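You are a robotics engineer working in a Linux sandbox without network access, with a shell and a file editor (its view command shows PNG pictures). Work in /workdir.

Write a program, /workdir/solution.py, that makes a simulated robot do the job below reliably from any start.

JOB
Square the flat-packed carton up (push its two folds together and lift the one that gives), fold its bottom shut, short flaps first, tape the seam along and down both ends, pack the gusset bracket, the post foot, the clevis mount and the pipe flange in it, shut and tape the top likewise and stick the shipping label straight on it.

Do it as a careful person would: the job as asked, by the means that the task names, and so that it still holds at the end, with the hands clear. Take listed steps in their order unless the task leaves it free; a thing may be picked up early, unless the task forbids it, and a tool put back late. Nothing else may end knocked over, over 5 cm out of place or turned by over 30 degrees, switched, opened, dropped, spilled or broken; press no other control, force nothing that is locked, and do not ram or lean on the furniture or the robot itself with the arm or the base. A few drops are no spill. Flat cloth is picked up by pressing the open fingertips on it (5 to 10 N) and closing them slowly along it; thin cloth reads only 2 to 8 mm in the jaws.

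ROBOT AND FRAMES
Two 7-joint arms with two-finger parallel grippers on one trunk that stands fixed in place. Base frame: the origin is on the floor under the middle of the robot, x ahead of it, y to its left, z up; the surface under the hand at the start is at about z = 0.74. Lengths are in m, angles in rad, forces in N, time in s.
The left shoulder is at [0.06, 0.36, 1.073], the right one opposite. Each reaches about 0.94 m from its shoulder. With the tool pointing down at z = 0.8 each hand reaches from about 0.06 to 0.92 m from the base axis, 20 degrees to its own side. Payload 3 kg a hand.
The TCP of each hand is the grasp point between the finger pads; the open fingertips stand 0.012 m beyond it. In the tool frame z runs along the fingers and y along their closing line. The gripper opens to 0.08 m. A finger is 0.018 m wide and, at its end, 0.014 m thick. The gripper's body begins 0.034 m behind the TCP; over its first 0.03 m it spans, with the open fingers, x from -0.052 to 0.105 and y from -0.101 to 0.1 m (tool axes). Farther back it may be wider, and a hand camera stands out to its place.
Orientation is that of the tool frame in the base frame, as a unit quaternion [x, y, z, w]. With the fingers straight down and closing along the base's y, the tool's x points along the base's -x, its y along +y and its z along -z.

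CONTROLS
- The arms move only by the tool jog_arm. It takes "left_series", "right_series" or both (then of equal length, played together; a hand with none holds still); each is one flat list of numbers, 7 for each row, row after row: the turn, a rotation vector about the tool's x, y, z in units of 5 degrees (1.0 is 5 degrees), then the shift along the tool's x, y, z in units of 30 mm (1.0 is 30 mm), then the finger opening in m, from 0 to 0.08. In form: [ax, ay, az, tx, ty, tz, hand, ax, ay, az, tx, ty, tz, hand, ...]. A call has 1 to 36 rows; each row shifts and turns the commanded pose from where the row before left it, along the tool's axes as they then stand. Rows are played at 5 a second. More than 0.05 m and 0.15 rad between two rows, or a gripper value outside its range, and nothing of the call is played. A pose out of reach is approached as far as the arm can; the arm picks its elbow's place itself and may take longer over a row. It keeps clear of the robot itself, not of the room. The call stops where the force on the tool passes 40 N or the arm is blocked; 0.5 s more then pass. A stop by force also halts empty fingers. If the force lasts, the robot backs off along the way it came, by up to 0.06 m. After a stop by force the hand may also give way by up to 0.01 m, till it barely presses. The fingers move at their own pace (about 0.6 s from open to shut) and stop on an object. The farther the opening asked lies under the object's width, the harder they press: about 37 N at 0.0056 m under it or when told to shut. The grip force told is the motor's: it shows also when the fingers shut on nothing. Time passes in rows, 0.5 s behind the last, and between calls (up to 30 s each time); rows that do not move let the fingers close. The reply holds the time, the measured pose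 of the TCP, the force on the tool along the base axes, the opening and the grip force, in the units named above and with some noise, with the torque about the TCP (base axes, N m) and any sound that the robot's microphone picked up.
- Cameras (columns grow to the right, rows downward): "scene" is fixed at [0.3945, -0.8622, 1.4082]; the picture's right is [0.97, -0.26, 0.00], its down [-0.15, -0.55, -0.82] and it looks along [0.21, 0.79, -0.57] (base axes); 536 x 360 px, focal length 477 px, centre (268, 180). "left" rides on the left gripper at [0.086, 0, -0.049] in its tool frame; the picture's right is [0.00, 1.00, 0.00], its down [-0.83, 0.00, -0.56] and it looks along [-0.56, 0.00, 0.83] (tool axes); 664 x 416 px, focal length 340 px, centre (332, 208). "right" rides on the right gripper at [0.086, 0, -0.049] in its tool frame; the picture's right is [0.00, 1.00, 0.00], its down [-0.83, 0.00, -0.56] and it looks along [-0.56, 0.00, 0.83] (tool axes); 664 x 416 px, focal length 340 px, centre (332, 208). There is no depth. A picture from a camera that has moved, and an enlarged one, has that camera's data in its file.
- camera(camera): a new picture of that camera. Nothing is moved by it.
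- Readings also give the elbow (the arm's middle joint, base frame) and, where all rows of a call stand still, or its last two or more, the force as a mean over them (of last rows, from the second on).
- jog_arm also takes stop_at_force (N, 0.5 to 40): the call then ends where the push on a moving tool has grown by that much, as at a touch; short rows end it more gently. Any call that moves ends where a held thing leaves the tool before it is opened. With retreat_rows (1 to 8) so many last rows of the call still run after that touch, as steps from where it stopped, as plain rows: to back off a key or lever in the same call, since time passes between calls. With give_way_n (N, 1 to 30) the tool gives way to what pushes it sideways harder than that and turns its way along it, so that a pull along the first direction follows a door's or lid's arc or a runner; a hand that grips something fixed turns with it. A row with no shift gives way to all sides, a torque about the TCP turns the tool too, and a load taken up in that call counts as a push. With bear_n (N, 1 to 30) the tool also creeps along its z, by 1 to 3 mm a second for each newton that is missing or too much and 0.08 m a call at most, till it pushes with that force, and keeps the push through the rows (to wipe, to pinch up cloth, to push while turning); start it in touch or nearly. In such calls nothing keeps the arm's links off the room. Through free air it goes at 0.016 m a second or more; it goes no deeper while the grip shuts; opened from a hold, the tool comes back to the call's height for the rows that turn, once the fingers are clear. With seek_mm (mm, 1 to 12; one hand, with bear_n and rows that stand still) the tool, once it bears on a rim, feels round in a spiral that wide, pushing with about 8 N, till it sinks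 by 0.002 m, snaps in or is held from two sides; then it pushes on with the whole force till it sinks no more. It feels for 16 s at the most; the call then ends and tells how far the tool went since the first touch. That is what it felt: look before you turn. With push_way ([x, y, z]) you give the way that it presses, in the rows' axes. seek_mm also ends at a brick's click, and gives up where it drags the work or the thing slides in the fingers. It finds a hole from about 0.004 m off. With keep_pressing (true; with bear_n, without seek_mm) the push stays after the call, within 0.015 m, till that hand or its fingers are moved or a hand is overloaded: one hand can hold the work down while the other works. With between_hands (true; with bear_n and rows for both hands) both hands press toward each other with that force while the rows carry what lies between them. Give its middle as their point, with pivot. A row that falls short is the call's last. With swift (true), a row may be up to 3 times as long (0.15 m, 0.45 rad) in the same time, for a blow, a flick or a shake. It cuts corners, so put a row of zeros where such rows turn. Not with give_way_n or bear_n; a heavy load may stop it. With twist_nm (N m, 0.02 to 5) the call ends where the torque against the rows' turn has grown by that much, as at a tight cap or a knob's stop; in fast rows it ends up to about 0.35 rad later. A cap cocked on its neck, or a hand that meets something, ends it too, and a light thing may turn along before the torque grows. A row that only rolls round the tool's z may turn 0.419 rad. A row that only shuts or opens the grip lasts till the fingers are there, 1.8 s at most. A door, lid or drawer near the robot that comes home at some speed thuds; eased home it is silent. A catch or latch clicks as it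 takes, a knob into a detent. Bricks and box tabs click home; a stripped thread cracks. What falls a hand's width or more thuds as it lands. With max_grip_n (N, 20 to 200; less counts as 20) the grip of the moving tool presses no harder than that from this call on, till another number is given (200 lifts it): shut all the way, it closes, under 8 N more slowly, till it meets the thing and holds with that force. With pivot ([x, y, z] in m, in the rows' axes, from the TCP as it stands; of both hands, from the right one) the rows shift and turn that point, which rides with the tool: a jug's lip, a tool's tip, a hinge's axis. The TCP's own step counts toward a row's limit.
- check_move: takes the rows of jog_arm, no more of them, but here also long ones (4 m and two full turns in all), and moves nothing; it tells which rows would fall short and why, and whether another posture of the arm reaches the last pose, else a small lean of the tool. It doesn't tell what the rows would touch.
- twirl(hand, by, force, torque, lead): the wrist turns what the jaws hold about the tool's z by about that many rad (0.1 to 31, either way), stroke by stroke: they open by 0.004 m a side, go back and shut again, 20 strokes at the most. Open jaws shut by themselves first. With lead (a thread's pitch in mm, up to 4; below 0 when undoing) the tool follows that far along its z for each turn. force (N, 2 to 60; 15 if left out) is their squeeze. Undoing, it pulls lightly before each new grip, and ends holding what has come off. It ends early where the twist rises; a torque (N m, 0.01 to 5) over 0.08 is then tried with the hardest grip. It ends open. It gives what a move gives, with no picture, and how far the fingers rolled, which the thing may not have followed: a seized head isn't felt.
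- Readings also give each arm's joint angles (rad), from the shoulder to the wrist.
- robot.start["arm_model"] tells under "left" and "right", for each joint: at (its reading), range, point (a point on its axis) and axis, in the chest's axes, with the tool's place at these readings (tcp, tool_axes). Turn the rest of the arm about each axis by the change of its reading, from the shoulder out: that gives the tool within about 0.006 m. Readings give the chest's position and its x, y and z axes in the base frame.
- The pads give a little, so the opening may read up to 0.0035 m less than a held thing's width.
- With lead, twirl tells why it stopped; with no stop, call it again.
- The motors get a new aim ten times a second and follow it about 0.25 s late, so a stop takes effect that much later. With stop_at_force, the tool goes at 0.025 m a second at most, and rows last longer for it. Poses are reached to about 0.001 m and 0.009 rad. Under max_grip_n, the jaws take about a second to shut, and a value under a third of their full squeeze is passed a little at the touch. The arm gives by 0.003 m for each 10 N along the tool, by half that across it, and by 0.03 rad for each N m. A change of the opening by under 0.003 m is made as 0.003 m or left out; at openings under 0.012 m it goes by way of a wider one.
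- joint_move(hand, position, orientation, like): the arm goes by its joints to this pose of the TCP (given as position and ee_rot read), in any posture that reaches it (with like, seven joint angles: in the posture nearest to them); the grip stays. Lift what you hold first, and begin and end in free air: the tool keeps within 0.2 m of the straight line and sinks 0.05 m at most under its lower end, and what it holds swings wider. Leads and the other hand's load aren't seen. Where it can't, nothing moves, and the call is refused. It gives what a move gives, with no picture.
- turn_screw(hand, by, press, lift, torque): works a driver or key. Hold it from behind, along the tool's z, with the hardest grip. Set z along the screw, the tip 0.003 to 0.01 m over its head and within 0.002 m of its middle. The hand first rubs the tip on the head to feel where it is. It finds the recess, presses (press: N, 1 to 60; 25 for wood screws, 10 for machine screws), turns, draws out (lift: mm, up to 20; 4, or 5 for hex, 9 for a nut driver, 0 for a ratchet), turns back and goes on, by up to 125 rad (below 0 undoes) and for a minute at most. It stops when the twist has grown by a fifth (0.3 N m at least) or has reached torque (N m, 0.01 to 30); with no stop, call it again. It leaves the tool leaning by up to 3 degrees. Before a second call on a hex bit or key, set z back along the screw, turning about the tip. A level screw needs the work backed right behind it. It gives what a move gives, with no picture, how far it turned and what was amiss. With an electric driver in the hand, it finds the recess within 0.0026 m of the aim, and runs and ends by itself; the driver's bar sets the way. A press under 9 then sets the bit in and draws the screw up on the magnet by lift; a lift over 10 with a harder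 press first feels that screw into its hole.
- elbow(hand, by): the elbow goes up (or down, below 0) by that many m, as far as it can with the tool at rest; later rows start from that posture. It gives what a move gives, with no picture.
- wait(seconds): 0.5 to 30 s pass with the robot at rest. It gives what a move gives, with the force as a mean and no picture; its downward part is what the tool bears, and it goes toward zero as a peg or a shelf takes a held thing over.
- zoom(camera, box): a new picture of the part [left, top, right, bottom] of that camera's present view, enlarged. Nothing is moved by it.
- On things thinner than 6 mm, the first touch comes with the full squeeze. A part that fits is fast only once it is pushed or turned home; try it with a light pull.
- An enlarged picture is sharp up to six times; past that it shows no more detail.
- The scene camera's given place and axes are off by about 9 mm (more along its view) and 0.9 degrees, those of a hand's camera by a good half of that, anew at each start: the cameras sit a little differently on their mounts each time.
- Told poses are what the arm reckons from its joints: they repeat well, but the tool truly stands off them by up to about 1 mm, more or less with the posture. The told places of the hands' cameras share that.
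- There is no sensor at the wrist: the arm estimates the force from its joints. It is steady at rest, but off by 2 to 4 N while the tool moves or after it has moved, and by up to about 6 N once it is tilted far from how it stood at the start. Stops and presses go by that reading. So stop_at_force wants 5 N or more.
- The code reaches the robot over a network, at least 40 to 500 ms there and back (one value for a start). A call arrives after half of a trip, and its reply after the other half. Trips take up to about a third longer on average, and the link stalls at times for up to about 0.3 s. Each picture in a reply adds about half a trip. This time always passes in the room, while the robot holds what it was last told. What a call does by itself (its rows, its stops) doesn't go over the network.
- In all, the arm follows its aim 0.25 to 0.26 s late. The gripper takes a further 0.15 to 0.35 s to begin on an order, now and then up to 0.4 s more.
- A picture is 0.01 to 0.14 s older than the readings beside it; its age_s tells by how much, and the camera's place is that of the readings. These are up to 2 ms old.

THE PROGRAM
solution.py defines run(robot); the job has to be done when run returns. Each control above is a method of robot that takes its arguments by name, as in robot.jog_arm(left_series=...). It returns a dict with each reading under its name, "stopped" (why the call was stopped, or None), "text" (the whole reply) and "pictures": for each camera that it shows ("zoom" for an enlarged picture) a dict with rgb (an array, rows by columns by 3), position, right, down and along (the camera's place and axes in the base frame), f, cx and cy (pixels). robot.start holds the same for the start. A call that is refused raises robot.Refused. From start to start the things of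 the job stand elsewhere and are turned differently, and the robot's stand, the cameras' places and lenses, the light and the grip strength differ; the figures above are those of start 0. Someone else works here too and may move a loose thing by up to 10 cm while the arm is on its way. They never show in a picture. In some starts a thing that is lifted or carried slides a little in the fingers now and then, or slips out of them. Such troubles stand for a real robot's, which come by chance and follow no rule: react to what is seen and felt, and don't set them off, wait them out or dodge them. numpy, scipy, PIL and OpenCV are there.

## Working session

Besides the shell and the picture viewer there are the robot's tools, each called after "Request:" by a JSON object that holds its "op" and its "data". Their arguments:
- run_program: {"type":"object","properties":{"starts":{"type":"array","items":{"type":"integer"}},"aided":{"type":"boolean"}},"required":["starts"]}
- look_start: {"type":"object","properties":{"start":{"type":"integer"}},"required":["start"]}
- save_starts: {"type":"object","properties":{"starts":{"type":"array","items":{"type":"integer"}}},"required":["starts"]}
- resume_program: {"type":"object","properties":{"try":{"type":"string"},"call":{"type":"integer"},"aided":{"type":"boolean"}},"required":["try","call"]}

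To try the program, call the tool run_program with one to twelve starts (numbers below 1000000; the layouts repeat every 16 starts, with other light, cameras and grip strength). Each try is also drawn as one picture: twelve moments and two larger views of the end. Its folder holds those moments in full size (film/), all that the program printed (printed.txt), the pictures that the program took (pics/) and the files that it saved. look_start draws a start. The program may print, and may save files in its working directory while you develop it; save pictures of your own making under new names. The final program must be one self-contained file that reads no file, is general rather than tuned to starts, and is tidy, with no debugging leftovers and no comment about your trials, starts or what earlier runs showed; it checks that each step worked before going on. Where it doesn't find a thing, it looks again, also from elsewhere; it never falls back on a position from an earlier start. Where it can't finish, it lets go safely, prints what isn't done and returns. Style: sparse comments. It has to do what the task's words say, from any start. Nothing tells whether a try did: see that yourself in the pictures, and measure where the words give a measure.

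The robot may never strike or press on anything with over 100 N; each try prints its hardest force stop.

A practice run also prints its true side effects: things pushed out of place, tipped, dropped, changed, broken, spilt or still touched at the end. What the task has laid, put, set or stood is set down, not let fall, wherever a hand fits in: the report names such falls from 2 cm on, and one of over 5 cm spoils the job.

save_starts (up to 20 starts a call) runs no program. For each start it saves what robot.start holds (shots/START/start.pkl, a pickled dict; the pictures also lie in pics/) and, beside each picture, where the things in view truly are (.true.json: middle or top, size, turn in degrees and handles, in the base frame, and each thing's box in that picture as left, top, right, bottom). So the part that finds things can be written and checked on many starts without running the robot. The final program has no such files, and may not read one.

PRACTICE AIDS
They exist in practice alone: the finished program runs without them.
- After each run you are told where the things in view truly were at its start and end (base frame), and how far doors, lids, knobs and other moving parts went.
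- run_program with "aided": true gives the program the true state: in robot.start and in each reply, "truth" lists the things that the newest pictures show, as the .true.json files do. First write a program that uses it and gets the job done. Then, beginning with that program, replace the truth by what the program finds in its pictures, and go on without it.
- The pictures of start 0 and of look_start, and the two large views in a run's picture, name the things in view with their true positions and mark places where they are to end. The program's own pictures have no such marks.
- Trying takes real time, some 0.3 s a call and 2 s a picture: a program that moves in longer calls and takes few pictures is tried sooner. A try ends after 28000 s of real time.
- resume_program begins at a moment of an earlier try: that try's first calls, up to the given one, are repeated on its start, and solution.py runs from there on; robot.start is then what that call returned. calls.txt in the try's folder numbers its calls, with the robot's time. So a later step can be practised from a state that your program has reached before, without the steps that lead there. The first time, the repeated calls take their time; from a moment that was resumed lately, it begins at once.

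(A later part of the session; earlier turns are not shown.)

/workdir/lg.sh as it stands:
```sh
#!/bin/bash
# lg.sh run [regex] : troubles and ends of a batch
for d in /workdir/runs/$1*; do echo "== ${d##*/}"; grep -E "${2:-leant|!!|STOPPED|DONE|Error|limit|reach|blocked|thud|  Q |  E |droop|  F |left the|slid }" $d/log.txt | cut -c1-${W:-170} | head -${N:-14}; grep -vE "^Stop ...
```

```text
truly, parts that move: flat-packed carton left bottom flap turns from 90 (shut) to 0 (open) degrees: 0 at the start, -9.7 to 119.2 on the way, 88.5 at the end; flat-packed carton front bottom flap turns from 90 (shut) to 0 (open) degrees: 0 at the start, -107.2 to 90 on the way, 46.1 at the end; flat-packed carton back bottom flap turns from 90 (shut) to 0 (open) degrees: 0 at the start, -105.9 to 90 on the way, 46.6 at the end; flat-packed carton left wall turns from 90 (shut) to 0 (open) degrees: 2 at the start, 2 to 135 on the way, 87.6 at the end; flat-packed carton right bottom flap turns from 90 (shut) to 0 (open) degrees: -0 at the start, -9.9 to 120.1 on the way, 88.6 at the end; flat-packed carton back wall turns from 90 (shut) to 0 (open) degrees: 178 at the start, 45 to 178 on the way, 92.4 at the end; flat-packed carton right wall turns from 90 (shut) to 0 (open) degrees: 2 at the start, 2 to 135 on the way, 87.6 at the end; flat-packed carton left top flap turns from 90 (shut) to 0 (open) degrees: 0 at the start, -1.3 to 0 on the way, -1.2 at the end
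Trying again: the gusset bracket is not where it was
Interrupted: the tape has not taken
Trying again: the long flaps are not held shut
Interrupted: the right arm cannot get there (it found no way there; nothing moved)
Trying again: the long flaps are not held shut
Interrupted: the right arm cannot get there (it found no way there; nothing moved)
Trying again: the long flaps are not held shut
Interrupted: the right arm cannot get there (it found no way there; nothing moved)
Trying again: the long flaps are not held shut
Interrupted: the right arm cannot get there (it found no way there; nothing moved)
Trying again: the long flaps are not held shut
Interrupted: the right arm cannot get there (it found no way there; nothing moved)
Trying again: the long flaps are not held shut
Interrupted: the right arm cannot get there (it found no way there; nothing moved)
Stopped the long flaps are not held shut

start 138: the program ran to its end; ended at 1024 s after 571 calls; force stops 0; side effects: none; picture: runs/076_start138/film.png
truly, at the start (base frame, m): flat-packed carton middle [0.64, -0.175, 0.742], turned -90.0 degrees; gusset bracket middle [0.517, 0.029, 0.759], turned -105.0 degrees; flat-packed carton inside top [0.595, -0.175, 0.818], turned -90.0 degrees; post foot middle [0.511, 0.21, 0.759], turned -106.0 degrees; clevis mount middle [0.642, 0.018, 0.759], turned -134.0 degrees; pipe flange middle [0.655, 0.166, 0.758], turned 30.0 degrees; shipping label middle [0.75, 0.06, 0.815], turned -90.0 degrees; flat-packed carton back bottom flap middle [0.551, -0.325, 0.751], turned to 0.0 degrees (shut 90.0, open 0.0); flat-packed carton front bottom flap middle [0.551, -0.175, 0.742], turned to 0.0 degrees (shut 90.0, open 0.0); flat-packed carton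 left bottom flap middle [0.555, -0.145, 0.748], turned to 0.0 degrees (shut 90.0, open 0.0); flat-packed carton right bottom flap middle [0.555, -0.355, 0.744], turned to -0.0 degrees (shut 90.0, open 0.0); flat-packed carton back wall middle [0.64, -0.325, 0.751], turned to 178.0 degrees (shut 90.0, open 0.0); flat-packed carton left wall middle [0.64, -0.145, 0.748], turned to 2.0 degrees (shut 90.0, open 0.0); flat-packed carton right wall middle [0.64, -0.355, 0.744], turned to 2.0 degrees (shut 90.0, open 0.0); small crate middle [0.71, 0.33, 0.777], turned 1.0 degrees; flat-packed carton back top flap middle [0.729, -0.325, 0.751], turned to 0.0 degrees (shut 90.0, open 0.0)
truly, at the end (base frame, m): flat-packed carton middle [0.542, -0.249, 0.792], turned 150.0 degrees; shipping label middle [0.591, -0.148, 0.845], turned -121.0 degrees; flat-packed carton right top flap middle [0.518, -0.145, 0.839], turned to 89.8 degrees (shut 90.0, open 0.0); flat-packed carton back top flap middle [0.594, -0.146, 0.843], turned to 90.1 degrees (shut 90.0, open 0.0); flat-packed carton right wall middle [0.485, -0.128, 0.792], turned to 87.4 degrees (shut 90.0, open 0.0); flat-packed carton back wall middle [0.613, -0.113, 0.792], turned to 92.6 degrees (shut 90.0, open 0.0); red tape gun middle [0.665, -0.572, 0.769], turned 4.0 degrees; flat-packed carton front top flap middle [0.561, -0.216, 0.843], turned to 90.1 degrees (shut 90.0, open 0.0); flat-packed carton left top flap middle [0.636, -0.216, 0.839], turned to 89.8 degrees (shut 90.0, open 0.0); flat-packed carton left wall middle [0.67, -0.234, 0.792], turned to 87.4 degrees (shut 90.0, open 0.0); label feeder middle [0.776, 0.06, 0.777], turned -90.0 degrees
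truly, parts that move: flat-packed carton back bottom flap turns from 90 (shut) to 0 (open) degrees: 0 at the start, -105.3 to 90.1 on the way, 90 at the end; flat-packed carton front bottom flap turns from 90 (shut) to 0 (open) degrees: 0 at the start, -108.1 to 90 on the way, 90 at the end; flat-packed carton left bottom flap turns from 90 (shut) to 0 (open) degrees: 0 at the start, -9.5 to 117.8 on the way, 89.7 at the end; flat-packed carton right bottom flap turns from 90 (shut) to 0 (open) degrees: -0 at the start, -9.7 to 120.9 on the way, 89.7 at the end; flat-packed carton back wall turns from 90 (shut) to 0 (open) degrees: 178 at the start, 45 to 178 on the way, 92.6 at the end; flat-packed carton left wall turns from 90 (shut) to 0 (open) degrees: 2 at the start, 2 to 135 on the way, 87.4 at the end; flat-packed carton right wall turns from 90 (shut) to 0 (open) degrees: 2 at the start, 2 to 135 on the way, 87.4 at the end; flat-packed carton back top flap turns from 90 (shut) to 0 (open) degrees: 0 at the start, -133 to 90.3 on the way, 90.1 at the end
Trying again: what was held has left the fingers
Trying again: what was held has left the fingers

start 46: the program ran to its end; ended at 1275 s after 660 calls; force stops 0; side effects: none; picture: runs/076_start46/film.png
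truly, at the start (base frame, m): flat-packed carton middle [0.54, -0.125, 0.742], turned -90.0 degrees; gusset bracket middle [0.389, 0.055, 0.759], turned 108.0 degrees; flat-packed carton inside top [0.495, -0.125, 0.818], turned -90.0 degrees; post foot middle [0.435, 0.19, 0.759], turned -96.0 degrees; clevis mount middle [0.52, 0.044, 0.759], turned -106.0 degrees; pipe flange middle [0.547, 0.165, 0.758], turned 87.0 degrees; shipping label middle [0.65, 0.11, 0.815], turned -90.0 degrees; label feeder middle [0.676, 0.11, 0.777], turned -90.0 degrees; flat-packed carton back top flap middle [0.629, -0.275, 0.751], turned to 0.0 degrees (shut 90.0, open 0.0); flat-packed carton back wall middle [0.54, -0.275, 0.751], turned to 178.0 degrees (shut 90.0, open 0.0); small crate middle [0.61, 0.38, 0.777], turned 1.0 degrees; flat-packed carton back bottom flap middle [0.451, -0.275, 0.751], turned to 0.0 degrees (shut 90.0, open 0.0); flat-packed carton front top flap middle [0.629, -0.125, 0.742], turned to 0.0 degrees (shut 90.0, open 0.0); red tape gun middle [0.564, -0.523, 0.769], turned 5.0 degrees; flat-packed carton left bottom flap middle [0.455, -0.095, 0.748], turned to 0.0 degrees (shut 90.0, open 0.0); leaflet middle [0.889, -0.23, 0.873], turned -90.0 degrees
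truly, at the end (base frame, m): flat-packed carton middle [0.521, -0.242, 0.792], turned 150.0 degrees; shipping label middle [0.574, -0.144, 0.845], turned -119.0 degrees; flat-packed carton right top flap middle [0.497, -0.138, 0.839], turned to 89.9 degrees (shut 90.0, open 0.0); flat-packed carton back top flap middle [0.572, -0.138, 0.843], turned to 90.2 degrees (shut 90.0, open 0.0); flat-packed carton right wall middle [0.463, -0.121, 0.792], turned to 87.5 degrees (shut 90.0, open 0.0); red tape gun middle [0.565, -0.523, 0.769], turned 5.0 degrees; flat-packed carton back wall middle [0.591, -0.105, 0.792], turned to 92.5 degrees (shut 90.0, open 0.0); flat-packed carton front top flap middle [0.54, -0.209, 0.843], turned to 90.2 degrees (shut 90.0, open 0.0); flat-packed carton left top flap middle [0.615, -0.209, 0.839], turned to 89.9 degrees (shut 90.0, open 0.0); label feeder middle [0.675, 0.11, 0.777], turned -90.0 degrees; flat-packed carton left wall middle [0.649, -0.226, 0.792], turned to 87.5 degrees (shut 90.0, open 0.0)
truly, parts that move: flat-packed carton back top flap turns from 90 (shut) to 0 (open) degrees: 0 at the start, -138.4 to 90.3 on the way, 90.2 at the end; flat-packed carton back wall turns from 90 (shut) to 0 (open) degrees: 178 at the start, 45 to 178 on the way, 92.5 at the end; flat-packed carton back bottom flap turns from 90 (shut) to 0 (open) degrees: 0 at the start, -104.9 to 90.2 on the way, 90 at the end; flat-packed carton front top flap turns from 90 (shut) to 0 (open) degrees: 0 at the start, -130.4 to 90.3 on the way, 90.2 at the end; flat-packed carton left bottom flap turns from 90 (shut) to 0 (open) degrees: 0 at the start, -9.4 to 118.3 on the way, 89.7 at the end; flat-packed carton left top flap turns from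 90 (shut) to 0 (open) degrees: 0 at the start, -138.3 to 121 on the way, 89.9 at the end; flat-packed carton left wall turns from 90 (shut) to 0 (open) degrees: 2 at the start, 2 to 135 on the way, 87.5 at the end; flat-packed carton front bottom flap turns from 90 (shut) to 0 (open) degrees: 0 at the start, -109.9 to 90.1 on the way, 90 at the end
Trying again: what was held has left the fingers
Interrupted: what was held has left the fingers
Trying again: the long flaps are not held shut
Interrupted: the right arm cannot get there (it found no way there; nothing moved)
Trying again: the long flaps are not held shut
Interrupted: what was held has left the fingers
Trying again: the long flaps are not held shut

start 47: the program ran to its end; ended at 1379 s after 732 calls; force stops 2, the hardest at 40 N; side effects: ship label is still touched; picture: runs/076_start47/film.png
truly, at the start (base frame, m): flat-packed carton middle [0.596, -0.159, 0.742], turned -114.0 degrees; gusset bracket middle [0.486, 0.034, 0.759], turned 119.0 degrees; flat-packed carton inside top [0.556, -0.141, 0.818], turned -114.0 degrees; post foot middle [0.481, 0.147, 0.759], turned 0.0 degrees; clevis mount middle [0.57, 0.084, 0.759], turned -72.0 degrees; pipe flange middle [0.592, 0.173, 0.758], turned 0.0 degrees; shipping label middle [0.697, 0.101, 0.815], turned -81.0 degrees; label feeder middle [0.722, 0.105, 0.777], turned -81.0 degrees; small crate middle [0.66, 0.38, 0.777], turned 1.0 degrees; flat-packed carton back wall middle [0.534, -0.296, 0.751], turned to 178.0 degrees (shut 90.0, open 0.0); flat-packed carton back bottom flap middle [0.453, -0.259, 0.751], turned to 0.0 degrees (shut 90.0, open 0.0); flat-packed carton right wall middle [0.522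, -0.323, 0.744], turned to 2.0 degrees (shut 90.0, open 0.0); flat-packed carton right bottom flap middle [0.444, -0.288, 0.744], turned to -0.0 degrees (shut 90.0, open 0.0); flat-packed carton back top flap middle [0.615, -0.333, 0.751], turned to 0.0 degrees (shut 90.0, open 0.0); flat-packed carton left wall middle [0.609, -0.132, 0.748], turned to 2.0 degrees (shut 90.0, open 0.0); flat-packed carton front bottom flap middle [0.516, -0.123, 0.742], turned to 0.0 degrees (shut 90.0, open 0.0)
truly, at the end (base frame, m): flat-packed carton middle [0.543, -0.25, 0.792], turned 150.0 degrees; shipping label middle [0.674, 0.077, 0.964], turned -159.0 degrees; label feeder middle [0.723, 0.105, 0.777], turned -81.0 degrees; red tape gun middle [0.625, -0.491, 0.769], turned -7.0 degrees; flat-packed carton back top flap middle [0.595, -0.147, 0.843], turned to 90.0 degrees (shut 90.0, open 0.0); flat-packed carton back wall middle [0.614, -0.113, 0.792], turned to 92.6 degrees (shut 90.0, open 0.0); flat-packed carton right top flap middle [0.52, -0.146, 0.839], turned to 89.7 degrees (shut 90.0, open 0.0); flat-packed carton front top flap middle [0.562, -0.217, 0.843], turned to 90.0 degrees (shut 90.0, open 0.0); flat-packed carton left top flap middle [0.637, -0.217, 0.839], turned to 89.7 degrees (shut 90.0, open 0.0); flat-packed carton right wall middle [0.486, -0.129, 0.792], turned to 87.4 degrees (shut 90.0, open 0.0); flat-packed carton left wall middle [0.671, -0.235, 0.792], turned to 87.4 degrees (shut 90.0, open 0.0); small crate middle [0.68, -0.765, 0.777], turned -2.0 degrees; small crate middle [0.66, 0.38, 0.777], turned 1.0 degrees; leaflet middle [0.92, -0.185, 0.873], turned -94.0 degrees
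truly, parts that move: flat-packed carton back wall turns from 90 (shut) to 0 (open) degrees: 178 at the start, 45 to 178 on the way, 92.6 at the end; flat-packed carton back bottom flap turns from 90 (shut) to 0 (open) degrees: 0 at the start, -104.3 to 90.1 on the way, 90 at the end; flat-packed carton right wall turns from 90 (shut) to 0 (open) degrees: 2 at the start, 2 to 135 on the way, 87.4 at the end; flat-packed carton right bottom flap turns from 90 (shut) to 0 (open) degrees: -0 at the start, -10.2 to 122.1 on the way, 89.7 at the end; flat-packed carton back top flap turns from 90 (shut) to 0 (open) degrees: 0 at the start, -134.4 to 90 on the way, 90 at the end; flat-packed carton left wall turns from 90 (shut) to 0 (open) degrees: 2 at the start, 2 to 135 on the way, 87.4 at the end; flat-packed carton front bottom flap turns from 90 (shut) to 0 (open) degrees: 0 at the start, -109.5 to 90.1 on the way, 90 at the end; flat-packed carton left bottom flap turns from 90 (shut) to 0 (open) degrees: 0 at the start, -9.5 to 118.5 on the way, 89.7 at the end
Interrupted: the roller does not meet the wall
Trying again: the tape does not go down both ends
Trying again: the tape does not go down both ends
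Trying again: out of reach, approached as far as the arm can: row 1 (row 1: joint 7 at its end (1 is at the shoulder); short by 0.016 m and 0.105 rad)
Trying again: a short flap is not folded
Interrupted: stopped in row 8 (right hand): the force on the tool passed its limit at 40 N (the readings are from after the stop); the commanded pose is now the measured one
Trying again: stopped in row 1 (left hand): the force on the tool passed its limit at 40 N (the readings are from after the stop); the commanded pose is now the measured one
Trying again: the label is not to be seen
Stopped the label is not to be seen

start 34: the program ran to its end; ended at 877 s after 493 calls; force stops 0; side effects: none; picture: runs/076_start34/film.png
truly, at the start (base frame, m): flat-packed carton middle [0.728, -0.143, 0.742], turned -98.0 degrees; gusset bracket middle [0.659, 0.039, 0.759], turned -94.0 degrees; flat-packed carton inside top [0.683, -0.137, 0.818], turned -98.0 degrees; post foot middle [0.636, 0.136, 0.759], turned -84.0 degrees; clevis mount middle [0.77, 0.068, 0.759], turned 177.0 degrees; pipe flange middle [0.744, 0.152, 0.758], turned -90.0 degrees; shipping label middle [0.881, 0.11, 0.815], turned -74.0 degrees; flat-packed carton back bottom flap middle [0.618, -0.279, 0.751], turned to 0.0 degrees (shut 90.0, open 0.0); flat-packed carton back wall middle [0.706, -0.292, 0.751], turned to 178.0 degrees (shut 90.0, open 0.0); flat-packed carton back top flap middle [0.794, -0.305, 0.751], turned to 0.0 degrees (shut 90.0, open 0.0); flat-packed carton front bottom flap middle [0.64, -0.13, 0.742], turned to 0.0 degrees (shut 90.0, open 0.0); flat-packed carton left bottom flap middle [0.648, -0.101, 0.748], turned to 0.0 degrees (shut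 90.0, open 0.0); flat-packed carton left wall middle [0.732, -0.114, 0.748], turned to 2.0 degrees (shut 90.0, open 0.0); flat-packed carton front top flap middle [0.816, -0.156, 0.742], turned to 0.0 degrees (shut 90.0, open 0.0); flat-packed carton left top flap middle [0.816, -0.126, 0.748], turned to 0.0 degrees (shut 90.0, open 0.0); red tape gun middle [0.81, -0.532, 0.769], turned -5.0 degrees
truly, at the end (base frame, m): flat-packed carton middle [0.593, -0.221, 0.793], turned 151.0 degrees; gusset bracket middle [0.654, -0.207, 0.766], turned -117.0 degrees; flat-packed carton inside top [0.63, -0.154, 0.748], turned 151.0 degrees; post foot middle [0.605, -0.093, 0.766], turned -29.0 degrees; clevis mount middle [0.689, -0.145, 0.766], turned -119.0 degrees; pipe flange middle [0.578, -0.142, 0.765], turned -148.0 degrees; shipping label middle [0.881, 0.11, 0.815], turned -74.0 degrees; flat-packed carton right top flap middle [0.502, -0.085, 0.855], turned to -65.6 degrees (shut 90.0, open 0.0); flat-packed carton back top flap middle [0.679, -0.052, 0.857], turned to -69.0 degrees (shut 90.0, open 0.0); flat-packed carton front top flap middle [0.576, -0.252, 0.857], turned to -68.5 degrees (shut 90.0, open 0.0); flat-packed carton right wall middle [0.534, -0.1, 0.793], turned to 87.4 degrees (shut 90.0, open 0.0); flat-packed carton left top flap middle [0.753, -0.22, 0.851], turned to -72.1 degrees (shut 90.0, open 0.0); flat-packed carton back wall middle [0.661, -0.083, 0.792], turned to 92.6 degrees (shut 90.0, open 0.0); red tape gun middle [0.812, -0.533, 0.769], turned -6.0 degrees; flat-packed carton right bottom flap middle [0.568, -0.118, 0.746], turned to 89.7 degrees (shut 90.0, open 0.0); flat-packed carton left wall middle [0.721, -0.204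, 0.793], turned to 87.4 degrees (shut 90.0, open 0.0)
truly, parts that move: flat-packed carton back bottom flap turns from 90 (shut) to 0 (open) degrees: 0 at the start, -104.7 to 90.1 on the way, 89.9 at the end; flat-packed carton back wall turns from 90 (shut) to 0 (open) degrees: 178 at the start, 45 to 178 on the way, 92.6 at the end; flat-packed carton back top flap turns from 90 (shut) to 0 (open) degrees: 0 at the start, -133.6 to 4.5 on the way, -69 at the end; flat-packed carton front bottom flap turns from 90 (shut) to 0 (open) degrees: 0 at the start, -109.1 to 90 on the way, 89.9 at the end; flat-packed carton left bottom flap turns from 90 (shut) to 0 (open) degrees: 0 at the start, -9.7 to 120 on the way, 89.7 at the end; flat-packed carton left wall turns from 90 (shut) to 0 (open) degrees: 2 at the start, 2 to 135 on the way, 87.4 at the end; flat-packed carton front top flap turns from 90 (shut) to 0 (open) degrees: 0 at the start, -133.6 to 1.5 on the way, -68.5 at the end; flat-packed carton left top flap turns from 90 (shut) to 0 (open) degrees: 0 at the start, -140 to 0 on the way, -72.1 at the end
Trying again: the gusset bracket is not where it was
Interrupted: the right arm cannot get there (it found no way there; nothing moved)
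Trying again: a short flap is not folded
Interrupted: the right arm cannot get there (it found no way there; nothing moved)
Trying again: a short flap is not folded
Interrupted: the right arm cannot get there (it found no way there; nothing moved)
Stopped a short flap is not folded

start 40: the program ran to its end; ended at 969 s after 535 calls; force stops 0; side effects: none; picture: runs/076_start40/film.png
truly, at the start (base frame, m): flat-packed carton middle [0.679, -0.186, 0.742], turned -74.0 degrees; gusset bracket middle [0.573, 0.014, 0.759], turned -21.0 degrees; flat-packed carton inside top [0.636, -0.198, 0.818], turned -74.0 degrees; post foot middle [0.592, 0.158, 0.759], turned 40.0 degrees; clevis mount middle [0.666, -0.028, 0.759], turned -165.0 degrees; pipe flange middle [0.695, 0.098, 0.758], turned 47.0 degrees; shipping label middle [0.843, 0.016, 0.815], turned -68.0 degrees; flat-packed carton back bottom flap middle [0.634, -0.355, 0.751], turned to 0.0 degrees (shut 90.0, open 0.0); flat-packed carton back wall middle [0.72, -0.331, 0.751], turned to 178.0 degrees (shut 90.0, open 0.0); flat-packed carton front bottom flap middle [0.593, -0.21, 0.742], turned to 0.0 degrees (shut 90.0, open 0.0); flat-packed carton left bottom flap middle [0.589, -0.18, 0.748], turned to 0.0 degrees (shut 90.0, open 0.0); flat-packed carton left wall middle [0.671, -0.157, 0.748], turned to 2.0 degrees (shut 90.0, open 0.0); red tape gun middle [0.694, -0.546, 0.769], turned 23.0 degrees; flat-packed carton back top flap middle [0.805, -0.306, 0.751], turned to 0.0 degrees (shut 90.0, open 0.0); flat-packed carton front top flap middle [0.765, -0.162, 0.742], turned to 0.0 degrees (shut 90.0, open 0.0); flat-packed carton left top flap middle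 [0.753, -0.134, 0.748], turned to 0.0 degrees (shut 90.0, open 0.0)
truly, at the end (base frame, m): flat-packed carton middle [0.551, -0.248, 0.792], turned 151.0 degrees; shipping label middle [0.599, -0.148, 0.845], turned -120.0 degrees; flat-packed carton right top flap middle [0.526, -0.145, 0.839], turned to 89.7 degrees (shut 90.0, open 0.0); flat-packed carton back top flap middle [0.601, -0.144, 0.843], turned to 90.0 degrees (shut 90.0, open 0.0); flat-packed carton right wall middle [0.492, -0.127, 0.792], turned to 87.4 degrees (shut 90.0, open 0.0); flat-packed carton back wall middle [0.62, -0.111, 0.792], turned to 92.6 degrees (shut 90.0, open 0.0); red tape gun middle [0.696, -0.545, 0.769], turned 22.0 degrees; flat-packed carton front top flap middle [0.569, -0.215, 0.843], turned to 90.0 degrees (shut 90.0, open 0.0); flat-packed carton left top flap middle [0.644, -0.215, 0.839], turned to 89.7 degrees (shut 90.0, open 0.0); flat-packed carton left wall middle [0.679, -0.232, 0.792], turned to 87.4 degrees (shut 90.0, open 0.0)
truly, parts that move: flat-packed carton back bottom flap turns from 90 (shut) to 0 (open) degrees: 0 at the start, -105.8 to 90.1 on the way, 90 at the end; flat-packed carton back wall turns from 90 (shut) to 0 (open) degrees: 178 at the start, 45 to 178 on the way, 92.6 at the end; flat-packed carton front bottom flap turns from 90 (shut) to 0 (open) degrees: 0 at the start, -108.7 to 90.1 on the way, 90 at the end; flat-packed carton left bottom flap turns from 90 (shut) to 0 (open) degrees: 0 at the start, -9.7 to 118.6 on the way, 89.7 at the end; flat-packed carton left wall turns from 90 (shut) to 0 (open) degrees: 2 at the start, 2 to 135 on the way, 87.4 at the end; flat-packed carton back top flap turns from 90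 (shut) to 0 (open) degrees: 0 at the start, -131.8 to 90.3 on the way, 90 at the end; flat-packed carton front top flap turns from 90 (shut) to 0 (open) degrees: 0 at the start, -137.1 to 90.1 on the way, 90 at the end; flat-packed carton left top flap turns from 90 (shut) to 0 (open) degrees: 0 at the start, -135.3 to 122.5 on the way, 89.7 at the end
Trying again: the pipe flange is not where it was

start 45: the program ran to its end; ended at 1049 s after 527 calls; force stops 0; side effects: none; picture: runs/076_start45/film.png
truly, at the start (base frame, m): flat-packed carton middle [0.64, -0.143, 0.742], turned -92.0 degrees; gusset bracket middle [0.519, 0.063, 0.759], turned 74.0 degrees; flat-packed carton inside top [0.595, -0.141, 0.818], turned -92.0 degrees; post foot middle [0.494, 0.156, 0.759], turned -26.0 degrees; clevis mount middle [0.639, 0.051, 0.759], turned -105.0 degrees; pipe flange middle [0.604, 0.198, 0.758], turned -120.0 degrees; shipping label middle [0.755, 0.089, 0.815], turned -94.0 degrees; small crate middle [0.66, 0.38, 0.777], turned 1.0 degrees; flat-packed carton back bottom flap middle [0.545, -0.289, 0.751], turned to 0.0 degrees (shut 90.0, open 0.0); flat-packed carton right bottom flap middle [0.547, -0.319, 0.744], turned to -0.0 degrees (shut 90.0, open 0.0); flat-packed carton front bottom flap middle [0.551, -0.139, 0.742], turned to 0.0 degrees (shut 90.0, open 0.0); label feeder middle [0.781, 0.087, 0.777], turned -94.0 degrees; flat-packed carton left bottom flap middle [0.556, -0.109, 0.748], turned to 0.0 degrees (shut 90.0, open 0.0); flat-packed carton back wall middle [0.633, -0.292, 0.751], turned to 178.0 degrees (shut 90.0, open 0.0); flat-packed carton right wall middle [0.632, -0.323, 0.744],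 turned to 2.0 degrees (shut 90.0, open 0.0); flat-packed carton left wall middle [0.641, -0.112, 0.748], turned to 2.0 degrees (shut 90.0, open 0.0)
truly, at the end (base frame, m): flat-packed carton middle [0.535, -0.246, 0.792], turned 151.0 degrees; shipping label middle [0.586, -0.146, 0.845], turned -119.0 degrees; flat-packed carton right top flap middle [0.51, -0.142, 0.839], turned to 89.7 degrees (shut 90.0, open 0.0); flat-packed carton back top flap middle [0.585, -0.142, 0.843], turned to 90.0 degrees (shut 90.0, open 0.0); flat-packed carton right wall middle [0.476, -0.125, 0.792], turned to 87.4 degrees (shut 90.0, open 0.0); red tape gun middle [0.662, -0.514, 0.769], turned 2.0 degrees; flat-packed carton back wall middle [0.604, -0.108, 0.792], turned to 92.6 degrees (shut 90.0, open 0.0); flat-packed carton front top flap middle [0.554, -0.212, 0.843], turned to 89.9 degrees (shut 90.0, open 0.0); flat-packed carton left top flap middle [0.629, -0.212, 0.839], turned to 89.7 degrees (shut 90.0, open 0.0); flat-packed carton left wall middle [0.663, -0.229, 0.792], turned to 87.4 degrees (shut 90.0, open 0.0)
truly, parts that move: flat-packed carton back bottom flap turns from 90 (shut) to 0 (open) degrees: 0 at the start, -106.1 to 90.1 on the way, 90 at the end; flat-packed carton right bottom flap turns from 90 (shut) to 0 (open) degrees: -0 at the start, -9.6 to 121.1 on the way, 89.7 at the end; flat-packed carton front bottom flap turns from 90 (shut) to 0 (open) degrees: 0 at the start, -105.9 to 90 on the way, 90 at the end; flat-packed carton left bottom flap turns from 90 (shut) to 0 (open) degrees: 0 at the start, -9.3 to 119.5 on the way, 89.7 at the end; flat-packed carton back wall turns from 90 (shut) to 0 (open) degrees: 178 at the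 start, 45 to 178 on the way, 92.6 at the end; flat-packed carton right wall turns from 90 (shut) to 0 (open) degrees: 2 at the start, 2 to 135 on the way, 87.4 at the end; flat-packed carton left wall turns from 90 (shut) to 0 (open) degrees: 2 at the start, 2 to 135 on the way, 87.4 at the end; flat-packed carton back top flap turns from 90 (shut) to 0 (open) degrees: 0 at the start, -136.9 to 90.2 on the way, 90 at the end

start 41: the program ran to its end; ended at 944 s after 565 calls; force stops 0; side effects: ship clevis was dropped, not set down; picture: runs/076_start41/film.png
truly, at the start (base frame, m): flat-packed carton middle [0.634, -0.175, 0.742], turned -89.0 degrees; gusset bracket middle [0.526, 0.013, 0.759], turned -77.0 degrees; flat-packed carton inside top [0.59, -0.176, 0.818], turned -89.0 degrees; post foot middle [0.535, 0.144, 0.759], turned -133.0 degrees; clevis mount middle [0.638, 0.042, 0.759], turned -62.0 degrees; pipe flange middle [0.647, 0.166, 0.758], turned 52.0 degrees; shipping label middle [0.77, 0.075, 0.815], turned -108.0 degrees; small crate middle [0.71, 0.33, 0.777], turned 1.0 degrees; flat-packed carton back bottom flap middle [0.549, -0.326, 0.751], turned to 0.0 degrees (shut 90.0, open 0.0); flat-packed carton right bottom flap middle [0.553, -0.356, 0.744], turned to -0.0 degrees (shut 90.0, open 0.0); flat-packed carton back wall middle [0.637, -0.324, 0.751], turned to 178.0 degrees (shut 90.0, open 0.0); flat-packed carton front bottom flap middle [0.545, -0.177, 0.742], turned to 0.0 degrees (shut 90.0, open 0.0); flat-packed carton left bottom flap middle [0.549, -0.146, 0.748], turned to 0.0 degrees (shut 90.0, open 0.0); flat-packed carton right wall middle [0.638, -0.355, 0.744], turned to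 2.0 degrees (shut 90.0, open 0.0); flat-packed carton left wall middle [0.634, -0.144, 0.748], turned to 2.0 degrees (shut 90.0, open 0.0); label feeder middle [0.795, 0.067, 0.777], turned -108.0 degrees
truly, at the end (base frame, m): flat-packed carton middle [0.542, -0.248, 0.792], turned 151.0 degrees; gusset bracket middle [0.602, -0.234, 0.766], turned -118.0 degrees; flat-packed carton inside top [0.58, -0.181, 0.748], turned 151.0 degrees; post foot middle [0.555, -0.119, 0.766], turned 152.0 degrees; clevis mount middle [0.598, 0.022, 0.758], turned 112.0 degrees; pipe flange middle [0.525, -0.169, 0.765], turned -8.0 degrees; shipping label middle [0.77, 0.075, 0.815], turned -108.0 degrees; flat-packed carton back top flap middle [0.629, -0.08, 0.857], turned to -68.5 degrees (shut 90.0, open 0.0); flat-packed carton back wall middle [0.611, -0.111, 0.792], turned to 92.6 degrees (shut 90.0, open 0.0); label feeder middle [0.795, 0.067, 0.777], turned -108.0 degrees; flat-packed carton right top flap middle [0.452, -0.111, 0.854], turned to -67.2 degrees (shut 90.0, open 0.0); flat-packed carton right wall middle [0.484, -0.127, 0.792], turned to 87.4 degrees (shut 90.0, open 0.0); flat-packed carton back bottom flap middle [0.593, -0.144, 0.742], turned to 90.0 degrees (shut 90.0, open 0.0); flat-packed carton left top flap middle [0.702, -0.247, 0.852], turned to -70.4 degrees (shut 90.0, open 0.0); flat-packed carton front top flap middle [0.525, -0.279, 0.857], turned to -68.6 degrees (shut 90.0, open 0.0); flat-packed carton right bottom flap middle [0.518, -0.144, 0.745], turned to 89.7 degrees (shut 90.0, open 0.0)
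truly, parts that move: flat-packed carton back bottom flap turns from 90 (shut) to 0 (open) degrees: 0 at the start, -104.8 to 90.3 on the way, 90 at the end; flat-packed carton right bottom flap turns from 90 (shut) to 0 (open) degrees: -0 at the start, -9.8 to 121 on the way, 89.7 at the end; flat-packed carton back wall turns from 90 (shut) to 0 (open) degrees: 178 at the start, 45 to 178 on the way, 92.6 at the end; flat-packed carton front bottom flap turns from 90 (shut) to 0 (open) degrees: 0 at the start, -108.7 to 90.2 on the way, 90 at the end; flat-packed carton left bottom flap turns from 90 (shut) to 0 (open) degrees: 0 at the start, -9.5 to 118.4 on the way, 89.7 at the end; flat-packed carton right wall turns from 90 (shut) to 0 (open) degrees: 2 at the start, 2 to 135 on the way, 87.4 at the end; flat-packed carton left wall turns from 90 (shut) to 0 (open) degrees: 2 at the start, 2 to 135 on the way, 87.4 at the end; flat-packed carton back top flap turns from 90 (shut) to 0 (open) degrees: 0 at the start, -134.1 to 4.6 on the way, -68.5 at the end
Trying again: what was held has left the fingers
Trying again: what was held has left the fingers
Trying again: the whole set of parts is not to be seen
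Trying again: the whole set of parts is not to be seen
Trying again: the whole set of parts is not to be seen
Trying again: the whole set of parts is not to be seen
Trying again: the whole set of parts is not to be seen
Trying again: the whole set of parts is not to be seen
Trying again: the whole set of parts is not to be seen
Stopped the whole set of parts is not to be seen

start 43: the program ran to its end; ended at 1844 s after 911 calls; force stops 0; side effects: none; picture: runs/076_start43/film.png
truly, at the start (base frame, m): flat-packed carton middle [0.628, -0.218, 0.742], turned -91.0 degrees; gusset bracket middle [0.644, 0.065, 0.759], turned 132.0 degrees; flat-packed carton inside top [0.583, -0.218, 0.818], turned -91.0 degrees; post foot middle [0.529, 0.161, 0.759], turned 168.0 degrees; clevis mount middle [0.707, 0.173, 0.759], turned 125.0 degrees; pipe flange middle [0.538, 0.019, 0.758], turned 30.0 degrees; shipping label middle [0.79, 0.044, 0.815], turned -121.0 degrees; flat-packed carton left bottom flap middle [0.543, -0.187, 0.748], turned to 0.0 degrees (shut 90.0, open 0.0); flat-packed carton front bottom flap middle [0.539, -0.217, 0.742], turned to 0.0 degrees (shut 90.0, open 0.0); flat-packed carton left wall middle [0.628, -0.188, 0.748], turned to 2.0 degrees (shut 90.0, open 0.0); flat-packed carton back bottom flap middle [0.537, -0.367, 0.751], turned to 0.0 degrees (shut 90.0, open 0.0); flat-packed carton right bottom flap middle [0.541, -0.397, 0.744], turned to -0.0 degrees (shut 90.0, open 0.0); flat-packed carton back wall middle [0.626, -0.368, 0.751], turned to 178.0 degrees (shut 90.0, open 0.0); flat-packed carton left top flap middle [0.713, -0.189, 0.748], turned to 0.0 degrees (shut 90.0, open 0.0);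 flat-packed carton front top flap middle [0.717, -0.219, 0.742], turned to 0.0 degrees (shut 90.0, open 0.0); flat-packed carton right wall middle [0.626, -0.398, 0.744], turned to 2.0 degrees (shut 90.0, open 0.0)
truly, at the end (base frame, m): flat-packed carton middle [0.545, -0.249, 0.792], turned 151.0 degrees; shipping label middle [0.594, -0.149, 0.845], turned -119.0 degrees; flat-packed carton right top flap middle [0.52, -0.146, 0.839], turned to 89.8 degrees (shut 90.0, open 0.0); flat-packed carton back top flap middle [0.595, -0.144, 0.843], turned to 90.1 degrees (shut 90.0, open 0.0); flat-packed carton right wall middle [0.485, -0.129, 0.792], turned to 87.4 degrees (shut 90.0, open 0.0); flat-packed carton back wall middle [0.613, -0.111, 0.792], turned to 92.6 degrees (shut 90.0, open 0.0); flat-packed carton front top flap middle [0.564, -0.215, 0.843], turned to 90.1 degrees (shut 90.0, open 0.0); red tape gun middle [0.669, -0.61, 0.769], turned -4.0 degrees; flat-packed carton left top flap middle [0.639, -0.214, 0.839], turned to 89.8 degrees (shut 90.0, open 0.0); flat-packed carton left wall middle [0.673, -0.231, 0.792], turned to 87.4 degrees (shut 90.0, open 0.0)
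truly, parts that move: flat-packed carton left bottom flap turns from 90 (shut) to 0 (open) degrees: 0 at the start, -9.6 to 118.1 on the way, 89.7 at the end; flat-packed carton front bottom flap turns from 90 (shut) to 0 (open) degrees: 0 at the start, -109 to 90 on the way, 90 at the end; flat-packed carton left wall turns from 90 (shut) to 0 (open) degrees: 2 at the start, 2 to 135 on the way, 87.4 at the end; flat-packed carton back bottom flap turns from 90 (shut) to 0 (open) degrees: 0 at the start, -105.1 to 90.1 on the way, 90 at the end; flat-packed carton right bottom flap turns from 90 (shut) to 0 (open) degrees: -0 at the start, -9.8 to 121.1 on the way, 89.7 at the end; flat-packed carton back wall turns from 90 (shut) to 0 (open) degrees: 178 at the start, 45 to 178 on the way, 92.6 at the end; flat-packed carton left top flap turns from 90 (shut) to 0 (open) degrees: 0 at the start, -136.4 to 122 on the way, 89.8 at the end; flat-packed carton front top flap turns from 90 (shut) to 0 (open) degrees: 0 at the start, -133.3 to 90.3 on the way, 90.1 at the end
Trying again: the long flaps are not held shut
Interrupted: what was held has left the fingers
Trying again: the long flaps are not held shut
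Trying again: the long flaps are not held shut
Interrupted: the roller does not meet the wall
Trying again: the tape does not go down both ends
Trying again: the tape does not go down both ends
Trying again: what was held has left the fingers

start 44: the program ran to its end; ended at 919 s after 507 calls; force stops 1, the hardest at 40 N; side effects: ship gun is still touched; picture: runs/076_start44/film.png
truly, at the start (base frame, m): flat-packed carton middle [0.49, -0.084, 0.742], turned -78.0 degrees; gusset bracket middle [0.54, 0.106, 0.759], turned -42.0 degrees; flat-packed carton inside top [0.446, -0.093, 0.818], turned -78.0 degrees; post foot middle [0.427, 0.19, 0.759], turned 157.0 degrees; clevis mount middle [0.383, 0.286, 0.759], turned -78.0 degrees; pipe flange middle [0.569, 0.214, 0.758], turned -164.0 degrees; shipping label middle [0.671, 0.179, 0.815], turned -112.0 degrees; small crate middle [0.61, 0.43, 0.777], turned 1.0 degrees; flat-packed carton back top flap middle [0.607, -0.213, 0.751], turned to 0.0 degrees (shut 90.0, open 0.0); flat-packed carton back wall middle [0.52, -0.23, 0.751], turned to 178.0 degrees (shut 90.0, open 0.0); flat-packed carton right top flap middle [0.61, -0.243, 0.744], turned to -0.0 degrees (shut 90.0, open 0.0); flat-packed carton right wall middle [0.526, -0.26, 0.744], turned to 2.0 degrees (shut 90.0, open 0.0); label feeder middle [0.695, 0.169, 0.777], turned -112.0 degrees; flat-packed carton front top flap middle [0.577, -0.066, 0.742], turned to 0.0 degrees (shut 90.0, open 0.0); flat-packed carton left top flap middle [0.567, -0.037, 0.748], turned to 0.0 degrees (shut 90.0, open 0.0); flat-packed carton left wall middle [0.484, -0.054, 0.748], turned to 2.0 degrees (shut 90.0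, open 0.0)
truly, at the end (base frame, m): flat-packed carton middle [0.521, -0.211, 0.792], turned 152.0 degrees; gusset bracket middle [0.58, -0.195, 0.766], turned -118.0 degrees; post foot middle [0.531, -0.082, 0.766], turned 152.0 degrees; clevis mount middle [0.614, -0.132, 0.766], turned -118.0 degrees; shipping label middle [0.671, 0.179, 0.815], turned -112.0 degrees; red tape gun middle [0.586, -0.369, 1.082], turned -112.0 degrees; flat-packed carton back top flap middle [0.57, -0.106, 0.843], turned to 90.2 degrees (shut 90.0, open 0.0); flat-packed carton back wall middle [0.588, -0.073, 0.792], turned to 92.6 degrees (shut 90.0, open 0.0); label feeder middle [0.695, 0.169, 0.777], turned -112.0 degrees; flat-packed carton right top flap middle [0.495, -0.108, 0.839], turned to 89.9 degrees (shut 90.0, open 0.0); flat-packed carton right wall middle [0.461, -0.091, 0.792], turned to 87.4 degrees (shut 90.0, open 0.0); flat-packed carton left top flap middle [0.615, -0.176, 0.839], turned to 89.9 degrees (shut 90.0, open 0.0); flat-packed carton front top flap middle [0.539, -0.177, 0.843], turned to 90.2 degrees (shut 90.0, open 0.0); flat-packed carton back bottom flap middle [0.57, -0.106, 0.742], turned to 90.0 degrees (shut 90.0, open 0.0); flat-packed carton left wall middle [0.649, -0.192, 0.792], turned to 87.4 degrees (shut 90.0, open 0.0); flat-packed carton left bottom flap middle [0.615, -0.176, 0.745], turned to 89.7 degrees (shut 90.0, open 0.0)
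truly, parts that move: flat-packed carton back top flap turns from 90 (shut) to 0 (open) degrees: 0 at the start, -135.4 to 90.3 on the way, 90.2 at the end; flat-packed carton back wall turns from 90 (shut) to 0 (open) degrees: 178 at the start, 45 to 178 on the way, 92.6 at the end; flat-packed carton right top flap turns from 90 (shut) to 0 (open) degrees: -0 at the start, -132 to 121 on the way, 89.9 at the end; flat-packed carton right wall turns from 90 (shut) to 0 (open) degrees: 2 at the start, 2 to 135 on the way, 87.4 at the end; flat-packed carton front top flap turns from 90 (shut) to 0 (open) degrees: 0 at the start, -133.2 to 90.3 on the way, 90.2 at the end; flat-packed carton left top flap turns from 90 (shut) to 0 (open) degrees: 0 at the start, -137.5 to 119.4 on the way, 89.9 at the end; flat-packed carton left wall turns from 90 (shut) to 0 (open) degrees: 2 at the start, 2 to 135 on the way, 87.4 at the end; flat-packed carton back bottom flap turns from 90 (shut) to 0 (open) degrees: 0 at the start, -110 to 90.2 on the way, 90 at the end
Trying again: stopped in row 8 (left hand): the force on the tool passed its limit at 40 N (the readings are from after the stop); the commanded pose is now the measured one
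Interrupted: out of reach, approached as far as the arm can: row 1 (row 1: joint 5, 6 at its end (1 is at the shoulder); short by 0.008 m and 0.087 rad)
Trying again: the right arm cannot get there (it found no way there; nothing moved)
Interrupted: the right arm cannot get there (it found no way there; nothing moved)
Trying again: the right arm cannot get there (it found no way there; nothing moved)
Interrupted: the right arm cannot get there (it found no way there; nothing moved)
Trying again: the right arm cannot get there (it found no way there; nothing moved)
Interrupted: the right arm cannot get there (it found no way there; nothing moved)
Trying again: the right arm cannot get there (it found no way there; nothing moved)
Interrupted: the right arm cannot get there (it found no way there; nothing moved)
Trying again: the right arm cannot get there (it found no way there; nothing moved)
Interrupted: the right arm cannot get there (it found no way there; nothing moved)
Trying again: the right arm cannot get there (it found no way there; nothing moved)
Interrupted: the right arm cannot get there (it found no way there; nothing moved)
Stopped the right arm cannot get there (it found no way there; nothing moved)
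```

```bash
cd /workdir; R=$(ls runs | tail -1 | cut -c1-3); N=10 W=130 ./lg.sh $R "leant|!!|STOPPED|DONE|Error|limit|reach|blocked|thud|  Q |  E |left the|tug|shift_box"
```

```text
== 076_start138
31 t45   > stopped in row 4 (left hand): the held thing left the tool
31 t45 !! park what was held has left the fingers
360 t636   > stopped in row 4 (left hand): the held thing left the tool
360 t636 !! pack_part what was held has left the fingers
570 t1022 DONE
Trying again: what was held has left the fingers
Trying again: what was held has left the fingers
== 076_start32
41 t60 !! take_part the gusset bracket is not where it was
41 t60 !! park the gusset bracket is not where it was
473 t881   > heard: thud
473 t881   > stopped in row 23 (right hand): the held thing left the tool
473 t881 !! put_gun_back what was held has left the fingers
473 t881 !! shut_and_tape what was held has left the fingers
527 t981 DONE
Trying again: the gusset bracket is not where it was
Interrupted: what was held has left the fingers
== 076_start34
55 t85 !! take_part the gusset bracket is not where it was
55 t85 !! park the gusset bracket is not where it was
297 t552   > right hand out of reach: row 4 (row 4: the arm is stretched; short by 0.021 m and 0.0 rad)
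298 t553   > right hand out of reach: row 2 (row 2: the arm is stretched; short by 0.011 m and 0.0 rad)
465 t847 !! fold_short_flaps the right arm cannot get there (it found no way there; nothing moved)
475 t858 !! fold_short_flaps the right arm cannot get there (it found no way there; nothing moved)
485 t868 !! fold_short_flaps the right arm cannot get there (it found no way there; nothing moved)
492 t875 STOPPED a short flap is not folded
Trying again: the gusset bracket is not where it was
Interrupted: the right arm cannot get there (it found no way there; nothing moved)
Trying again: a short flap is not folded
Interrupted: the right arm cannot get there (it found no way there; nothing moved)
Trying again: a short flap is not folded
== 076_start37
30 t50 !! take_part the clevis mount is not gripped
30 t50 !! park the clevis mount is not gripped
238 t437   > heard: thud
238 t437   > stopped in row 4 (right hand): the held thing left the tool
238 t437 !! raise_gun what was held has left the fingers
240 t440 !! shut_and_tape what was held has left the fingers
447 t840   > heard: thud
447 t840   > stopped in row 4 (left hand): the held thing left the tool
447 t840 !! pack_part what was held has left the fingers
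546 t1012   > stopped in row 6 (right hand): the held thing left the tool
Trying again: the clevis mount is not gripped
Interrupted: what was held has left the fingers
Trying again: the long flaps are not held shut
Trying again: what was held has left the fingers
Interrupted: what was held has left the fingers
== 076_start39
27 t41 !! take_part the gusset bracket is not where it was
27 t41 !! park the gusset bracket is not where it was
246 t443 !! run_tape the tape has not taken
256 t462 !! shut_and_tape the tape has not taken
270 t481 !! draw the right arm cannot get there (it found no way there; nothing moved)
270 t481 !! shut_and_tape the right arm cannot get there (it found no way there; nothing moved)
283 t498 !! draw the right arm cannot get there (it found no way there; nothing moved)
283 t498 !! shut_and_tape the right arm cannot get there (it found no way there; nothing moved)
296 t514 !! draw the right arm cannot get there (it found no way there; nothing moved)
296 t514 !! shut_and_tape the right arm cannot get there (it found no way there; nothing moved)
Trying again: the gusset bracket is not where it was
Interrupted: the tape has not taken
Trying again: the long flaps are not held shut
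Interrupted: the right arm cannot get there (it found no way there; nothing moved)
Trying again: the long flaps are not held shut
== 076_start40
381 t670 !! take_part the pipe flange is not where it was
381 t670 !! pack_part the pipe flange is not where it was
534 t968 DONE
Trying again: the pipe flange is not where it was
== 076_start41
359 t639   > stopped in row 6 (left hand): the held thing left the tool
359 t639 !! pack_part what was held has left the fingers
400 t702   > stopped in row 8 (left hand): the held thing left the tool
400 t702 !! pack_part what was held has left the fingers
418 t729 !! look_for_parts the whole set of parts is not to be seen
434 t753 !! look_for_parts the whole set of parts is not to be seen
450 t776 !! look_for_parts the whole set of parts is not to be seen
466 t800 !! look_for_parts the whole set of parts is not to be seen
501 t854 !! look_for_parts the whole set of parts is not to be seen
517 t876 !! look_for_parts the whole set of parts is not to be seen
Trying again: what was held has left the fingers
Trying again: what was held has left the fingers
Trying again: the whole set of parts is not to be seen
Trying again: the whole set of parts is not to be seen
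Trying again: the whole set of parts is not to be seen
== 076_start43
289 t561   > stopped in row 4 (right hand): the held thing left the tool
289 t561 !! raise_gun what was held has left the fingers
291 t565 !! shut_and_tape what was held has left the fingers
379 t738 shift_box
444 t888 !! run_tape the roller does not meet the wall
454 t910 !! shut_and_tape the roller does not meet the wall
533 t1075 shift_box
697 t1422   > heard: thud
697 t1422   > stopped in row 7 (left hand): the held thing left the tool
697 t1422 !! pack_part what was held has left the fingers
Trying again: the long flaps are not held shut
Interrupted: what was held has left the fingers
Trying again: the long flaps are not held shut
Trying again: the long flaps are not held shut
Interrupted: the roller does not meet the wall
== 076_start44
46 t59   E draw [-0.01  0.42  1.39] [ 0.5 -0.5 -0.2  2.5 -0.1  1.2 -0.9]
62 t84   E draw [0.01 0.4  1.39] [ 0.5 -0.5 -0.2  2.4 -0.   1.2 -0.9]
84 t128   > stopped in row 8 (left hand): passed its limit at 40 N 
84 t128 !! unfold stopped in row 8 (left hand): the force on the tool passed its limit at 40 N (the readings are from after the st
85 t130   > heard: thud
480 t904   Q put_gun_back right [-1.44  1.62  1.76  1.96  2.86 -0.57 -1.21]
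481 t905   > right hand out of reach: row 1 (row 1: joint 5, 6 at its end ; short by 0.008 m and 0.105 rad)
481 t905   Q lay_gun right [-1.44  1.62  1.76  1.96  2.86 -0.57 -1.21]
482 t906   > right hand out of reach: row 1 (row 1: joint 5, 6 at its end ; short by 0.008 m and 0.105 rad)
482 t906   Q lay_gun right [-1.44  1.62  1.76  1.97  2.85 -0.57 -1.21]
Trying again: stopped in row 8 (left hand): the force on the tool passed its limit at 40 N (the readings are from after 
Interrupted: out of reach, approached as far as the arm can: row 1 (row 1: joint 5, 6 at its end (1 is at the shoulder);
Trying again: the right arm cannot get there (it found no way there; nothing moved)
Interrupted: the right arm cannot get there (it found no way there; nothing moved)
Trying again: the right arm cannot get there (it found no way there; nothing moved)
== 076_start45
527 t1048 DONE
== 076_start46
45 t70   > stopped in row 4 (left hand): the held thing left the tool
45 t70 !! park what was held has left the fingers
475 t888   > stopped in row 7 (right hand): the held thing left the tool
475 t888 !! raise_gun what was held has left the fingers
477 t892 !! shut_and_tape what was held has left the fingers
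509 t951 !! shut_and_tape the right arm cannot get there (it found no way there; nothing moved)
541 t1018   > heard: thud
541 t1018   > stopped in row 7 (right hand): the held thing left the tool
541 t1018 !! raise_gun what was held has left the fingers
543 t1021 !! shut_and_tape what was held has left the fingers
Trying again: what was held has left the fingers
Interrupted: what was held has left the fingers
Trying again: the long flaps are not held shut
Interrupted: the right arm cannot get there (it found no way there; nothing moved)
Trying again: the long flaps are not held shut
== 076_start47
111 t192   Q stand_up right [ 0.44 -0.79 -0.4   2.98  1.5   0.37 -0.51]
223 t416 !! run_tape the roller does not meet the wall
233 t437 !! shut_and_tape the roller does not meet the wall
308 t584 shift_box
474 t925   > left hand out of reach: row 7 (row 7: joint 7 at its end ; short by 0.012 m and 0.087 rad)
474 t925   Q carry left [-1.13 -1.14  1.58  2.3   1.54  1.12  2.07]
475 t926   > left hand out of reach: row 1 (row 1: joint 7 at its end ; short by 0.016 m and 0.105 rad)
475 t926   Q carry left [-1.13 -1.14  1.58  2.3   1.54  1.12  2.08]
476 t927   > left hand out of reach: row 1 (row 1: joint 7 at its end ; short by 0.016 m and 0.105 rad)
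476 t927   Q carry left [-1.13 -1.14  1.58  2.3   1.54  1.12  2.08]
Interrupted: the roller does not meet the wall
Trying again: the tape does not go down both ends
Trying again: the tape does not go down both ends
Trying again: out of reach, approached as far as the arm can: row 1 (row 1: joint 7 at its end (1 is at the shoulder); s
Trying again: a short flap is not folded
```

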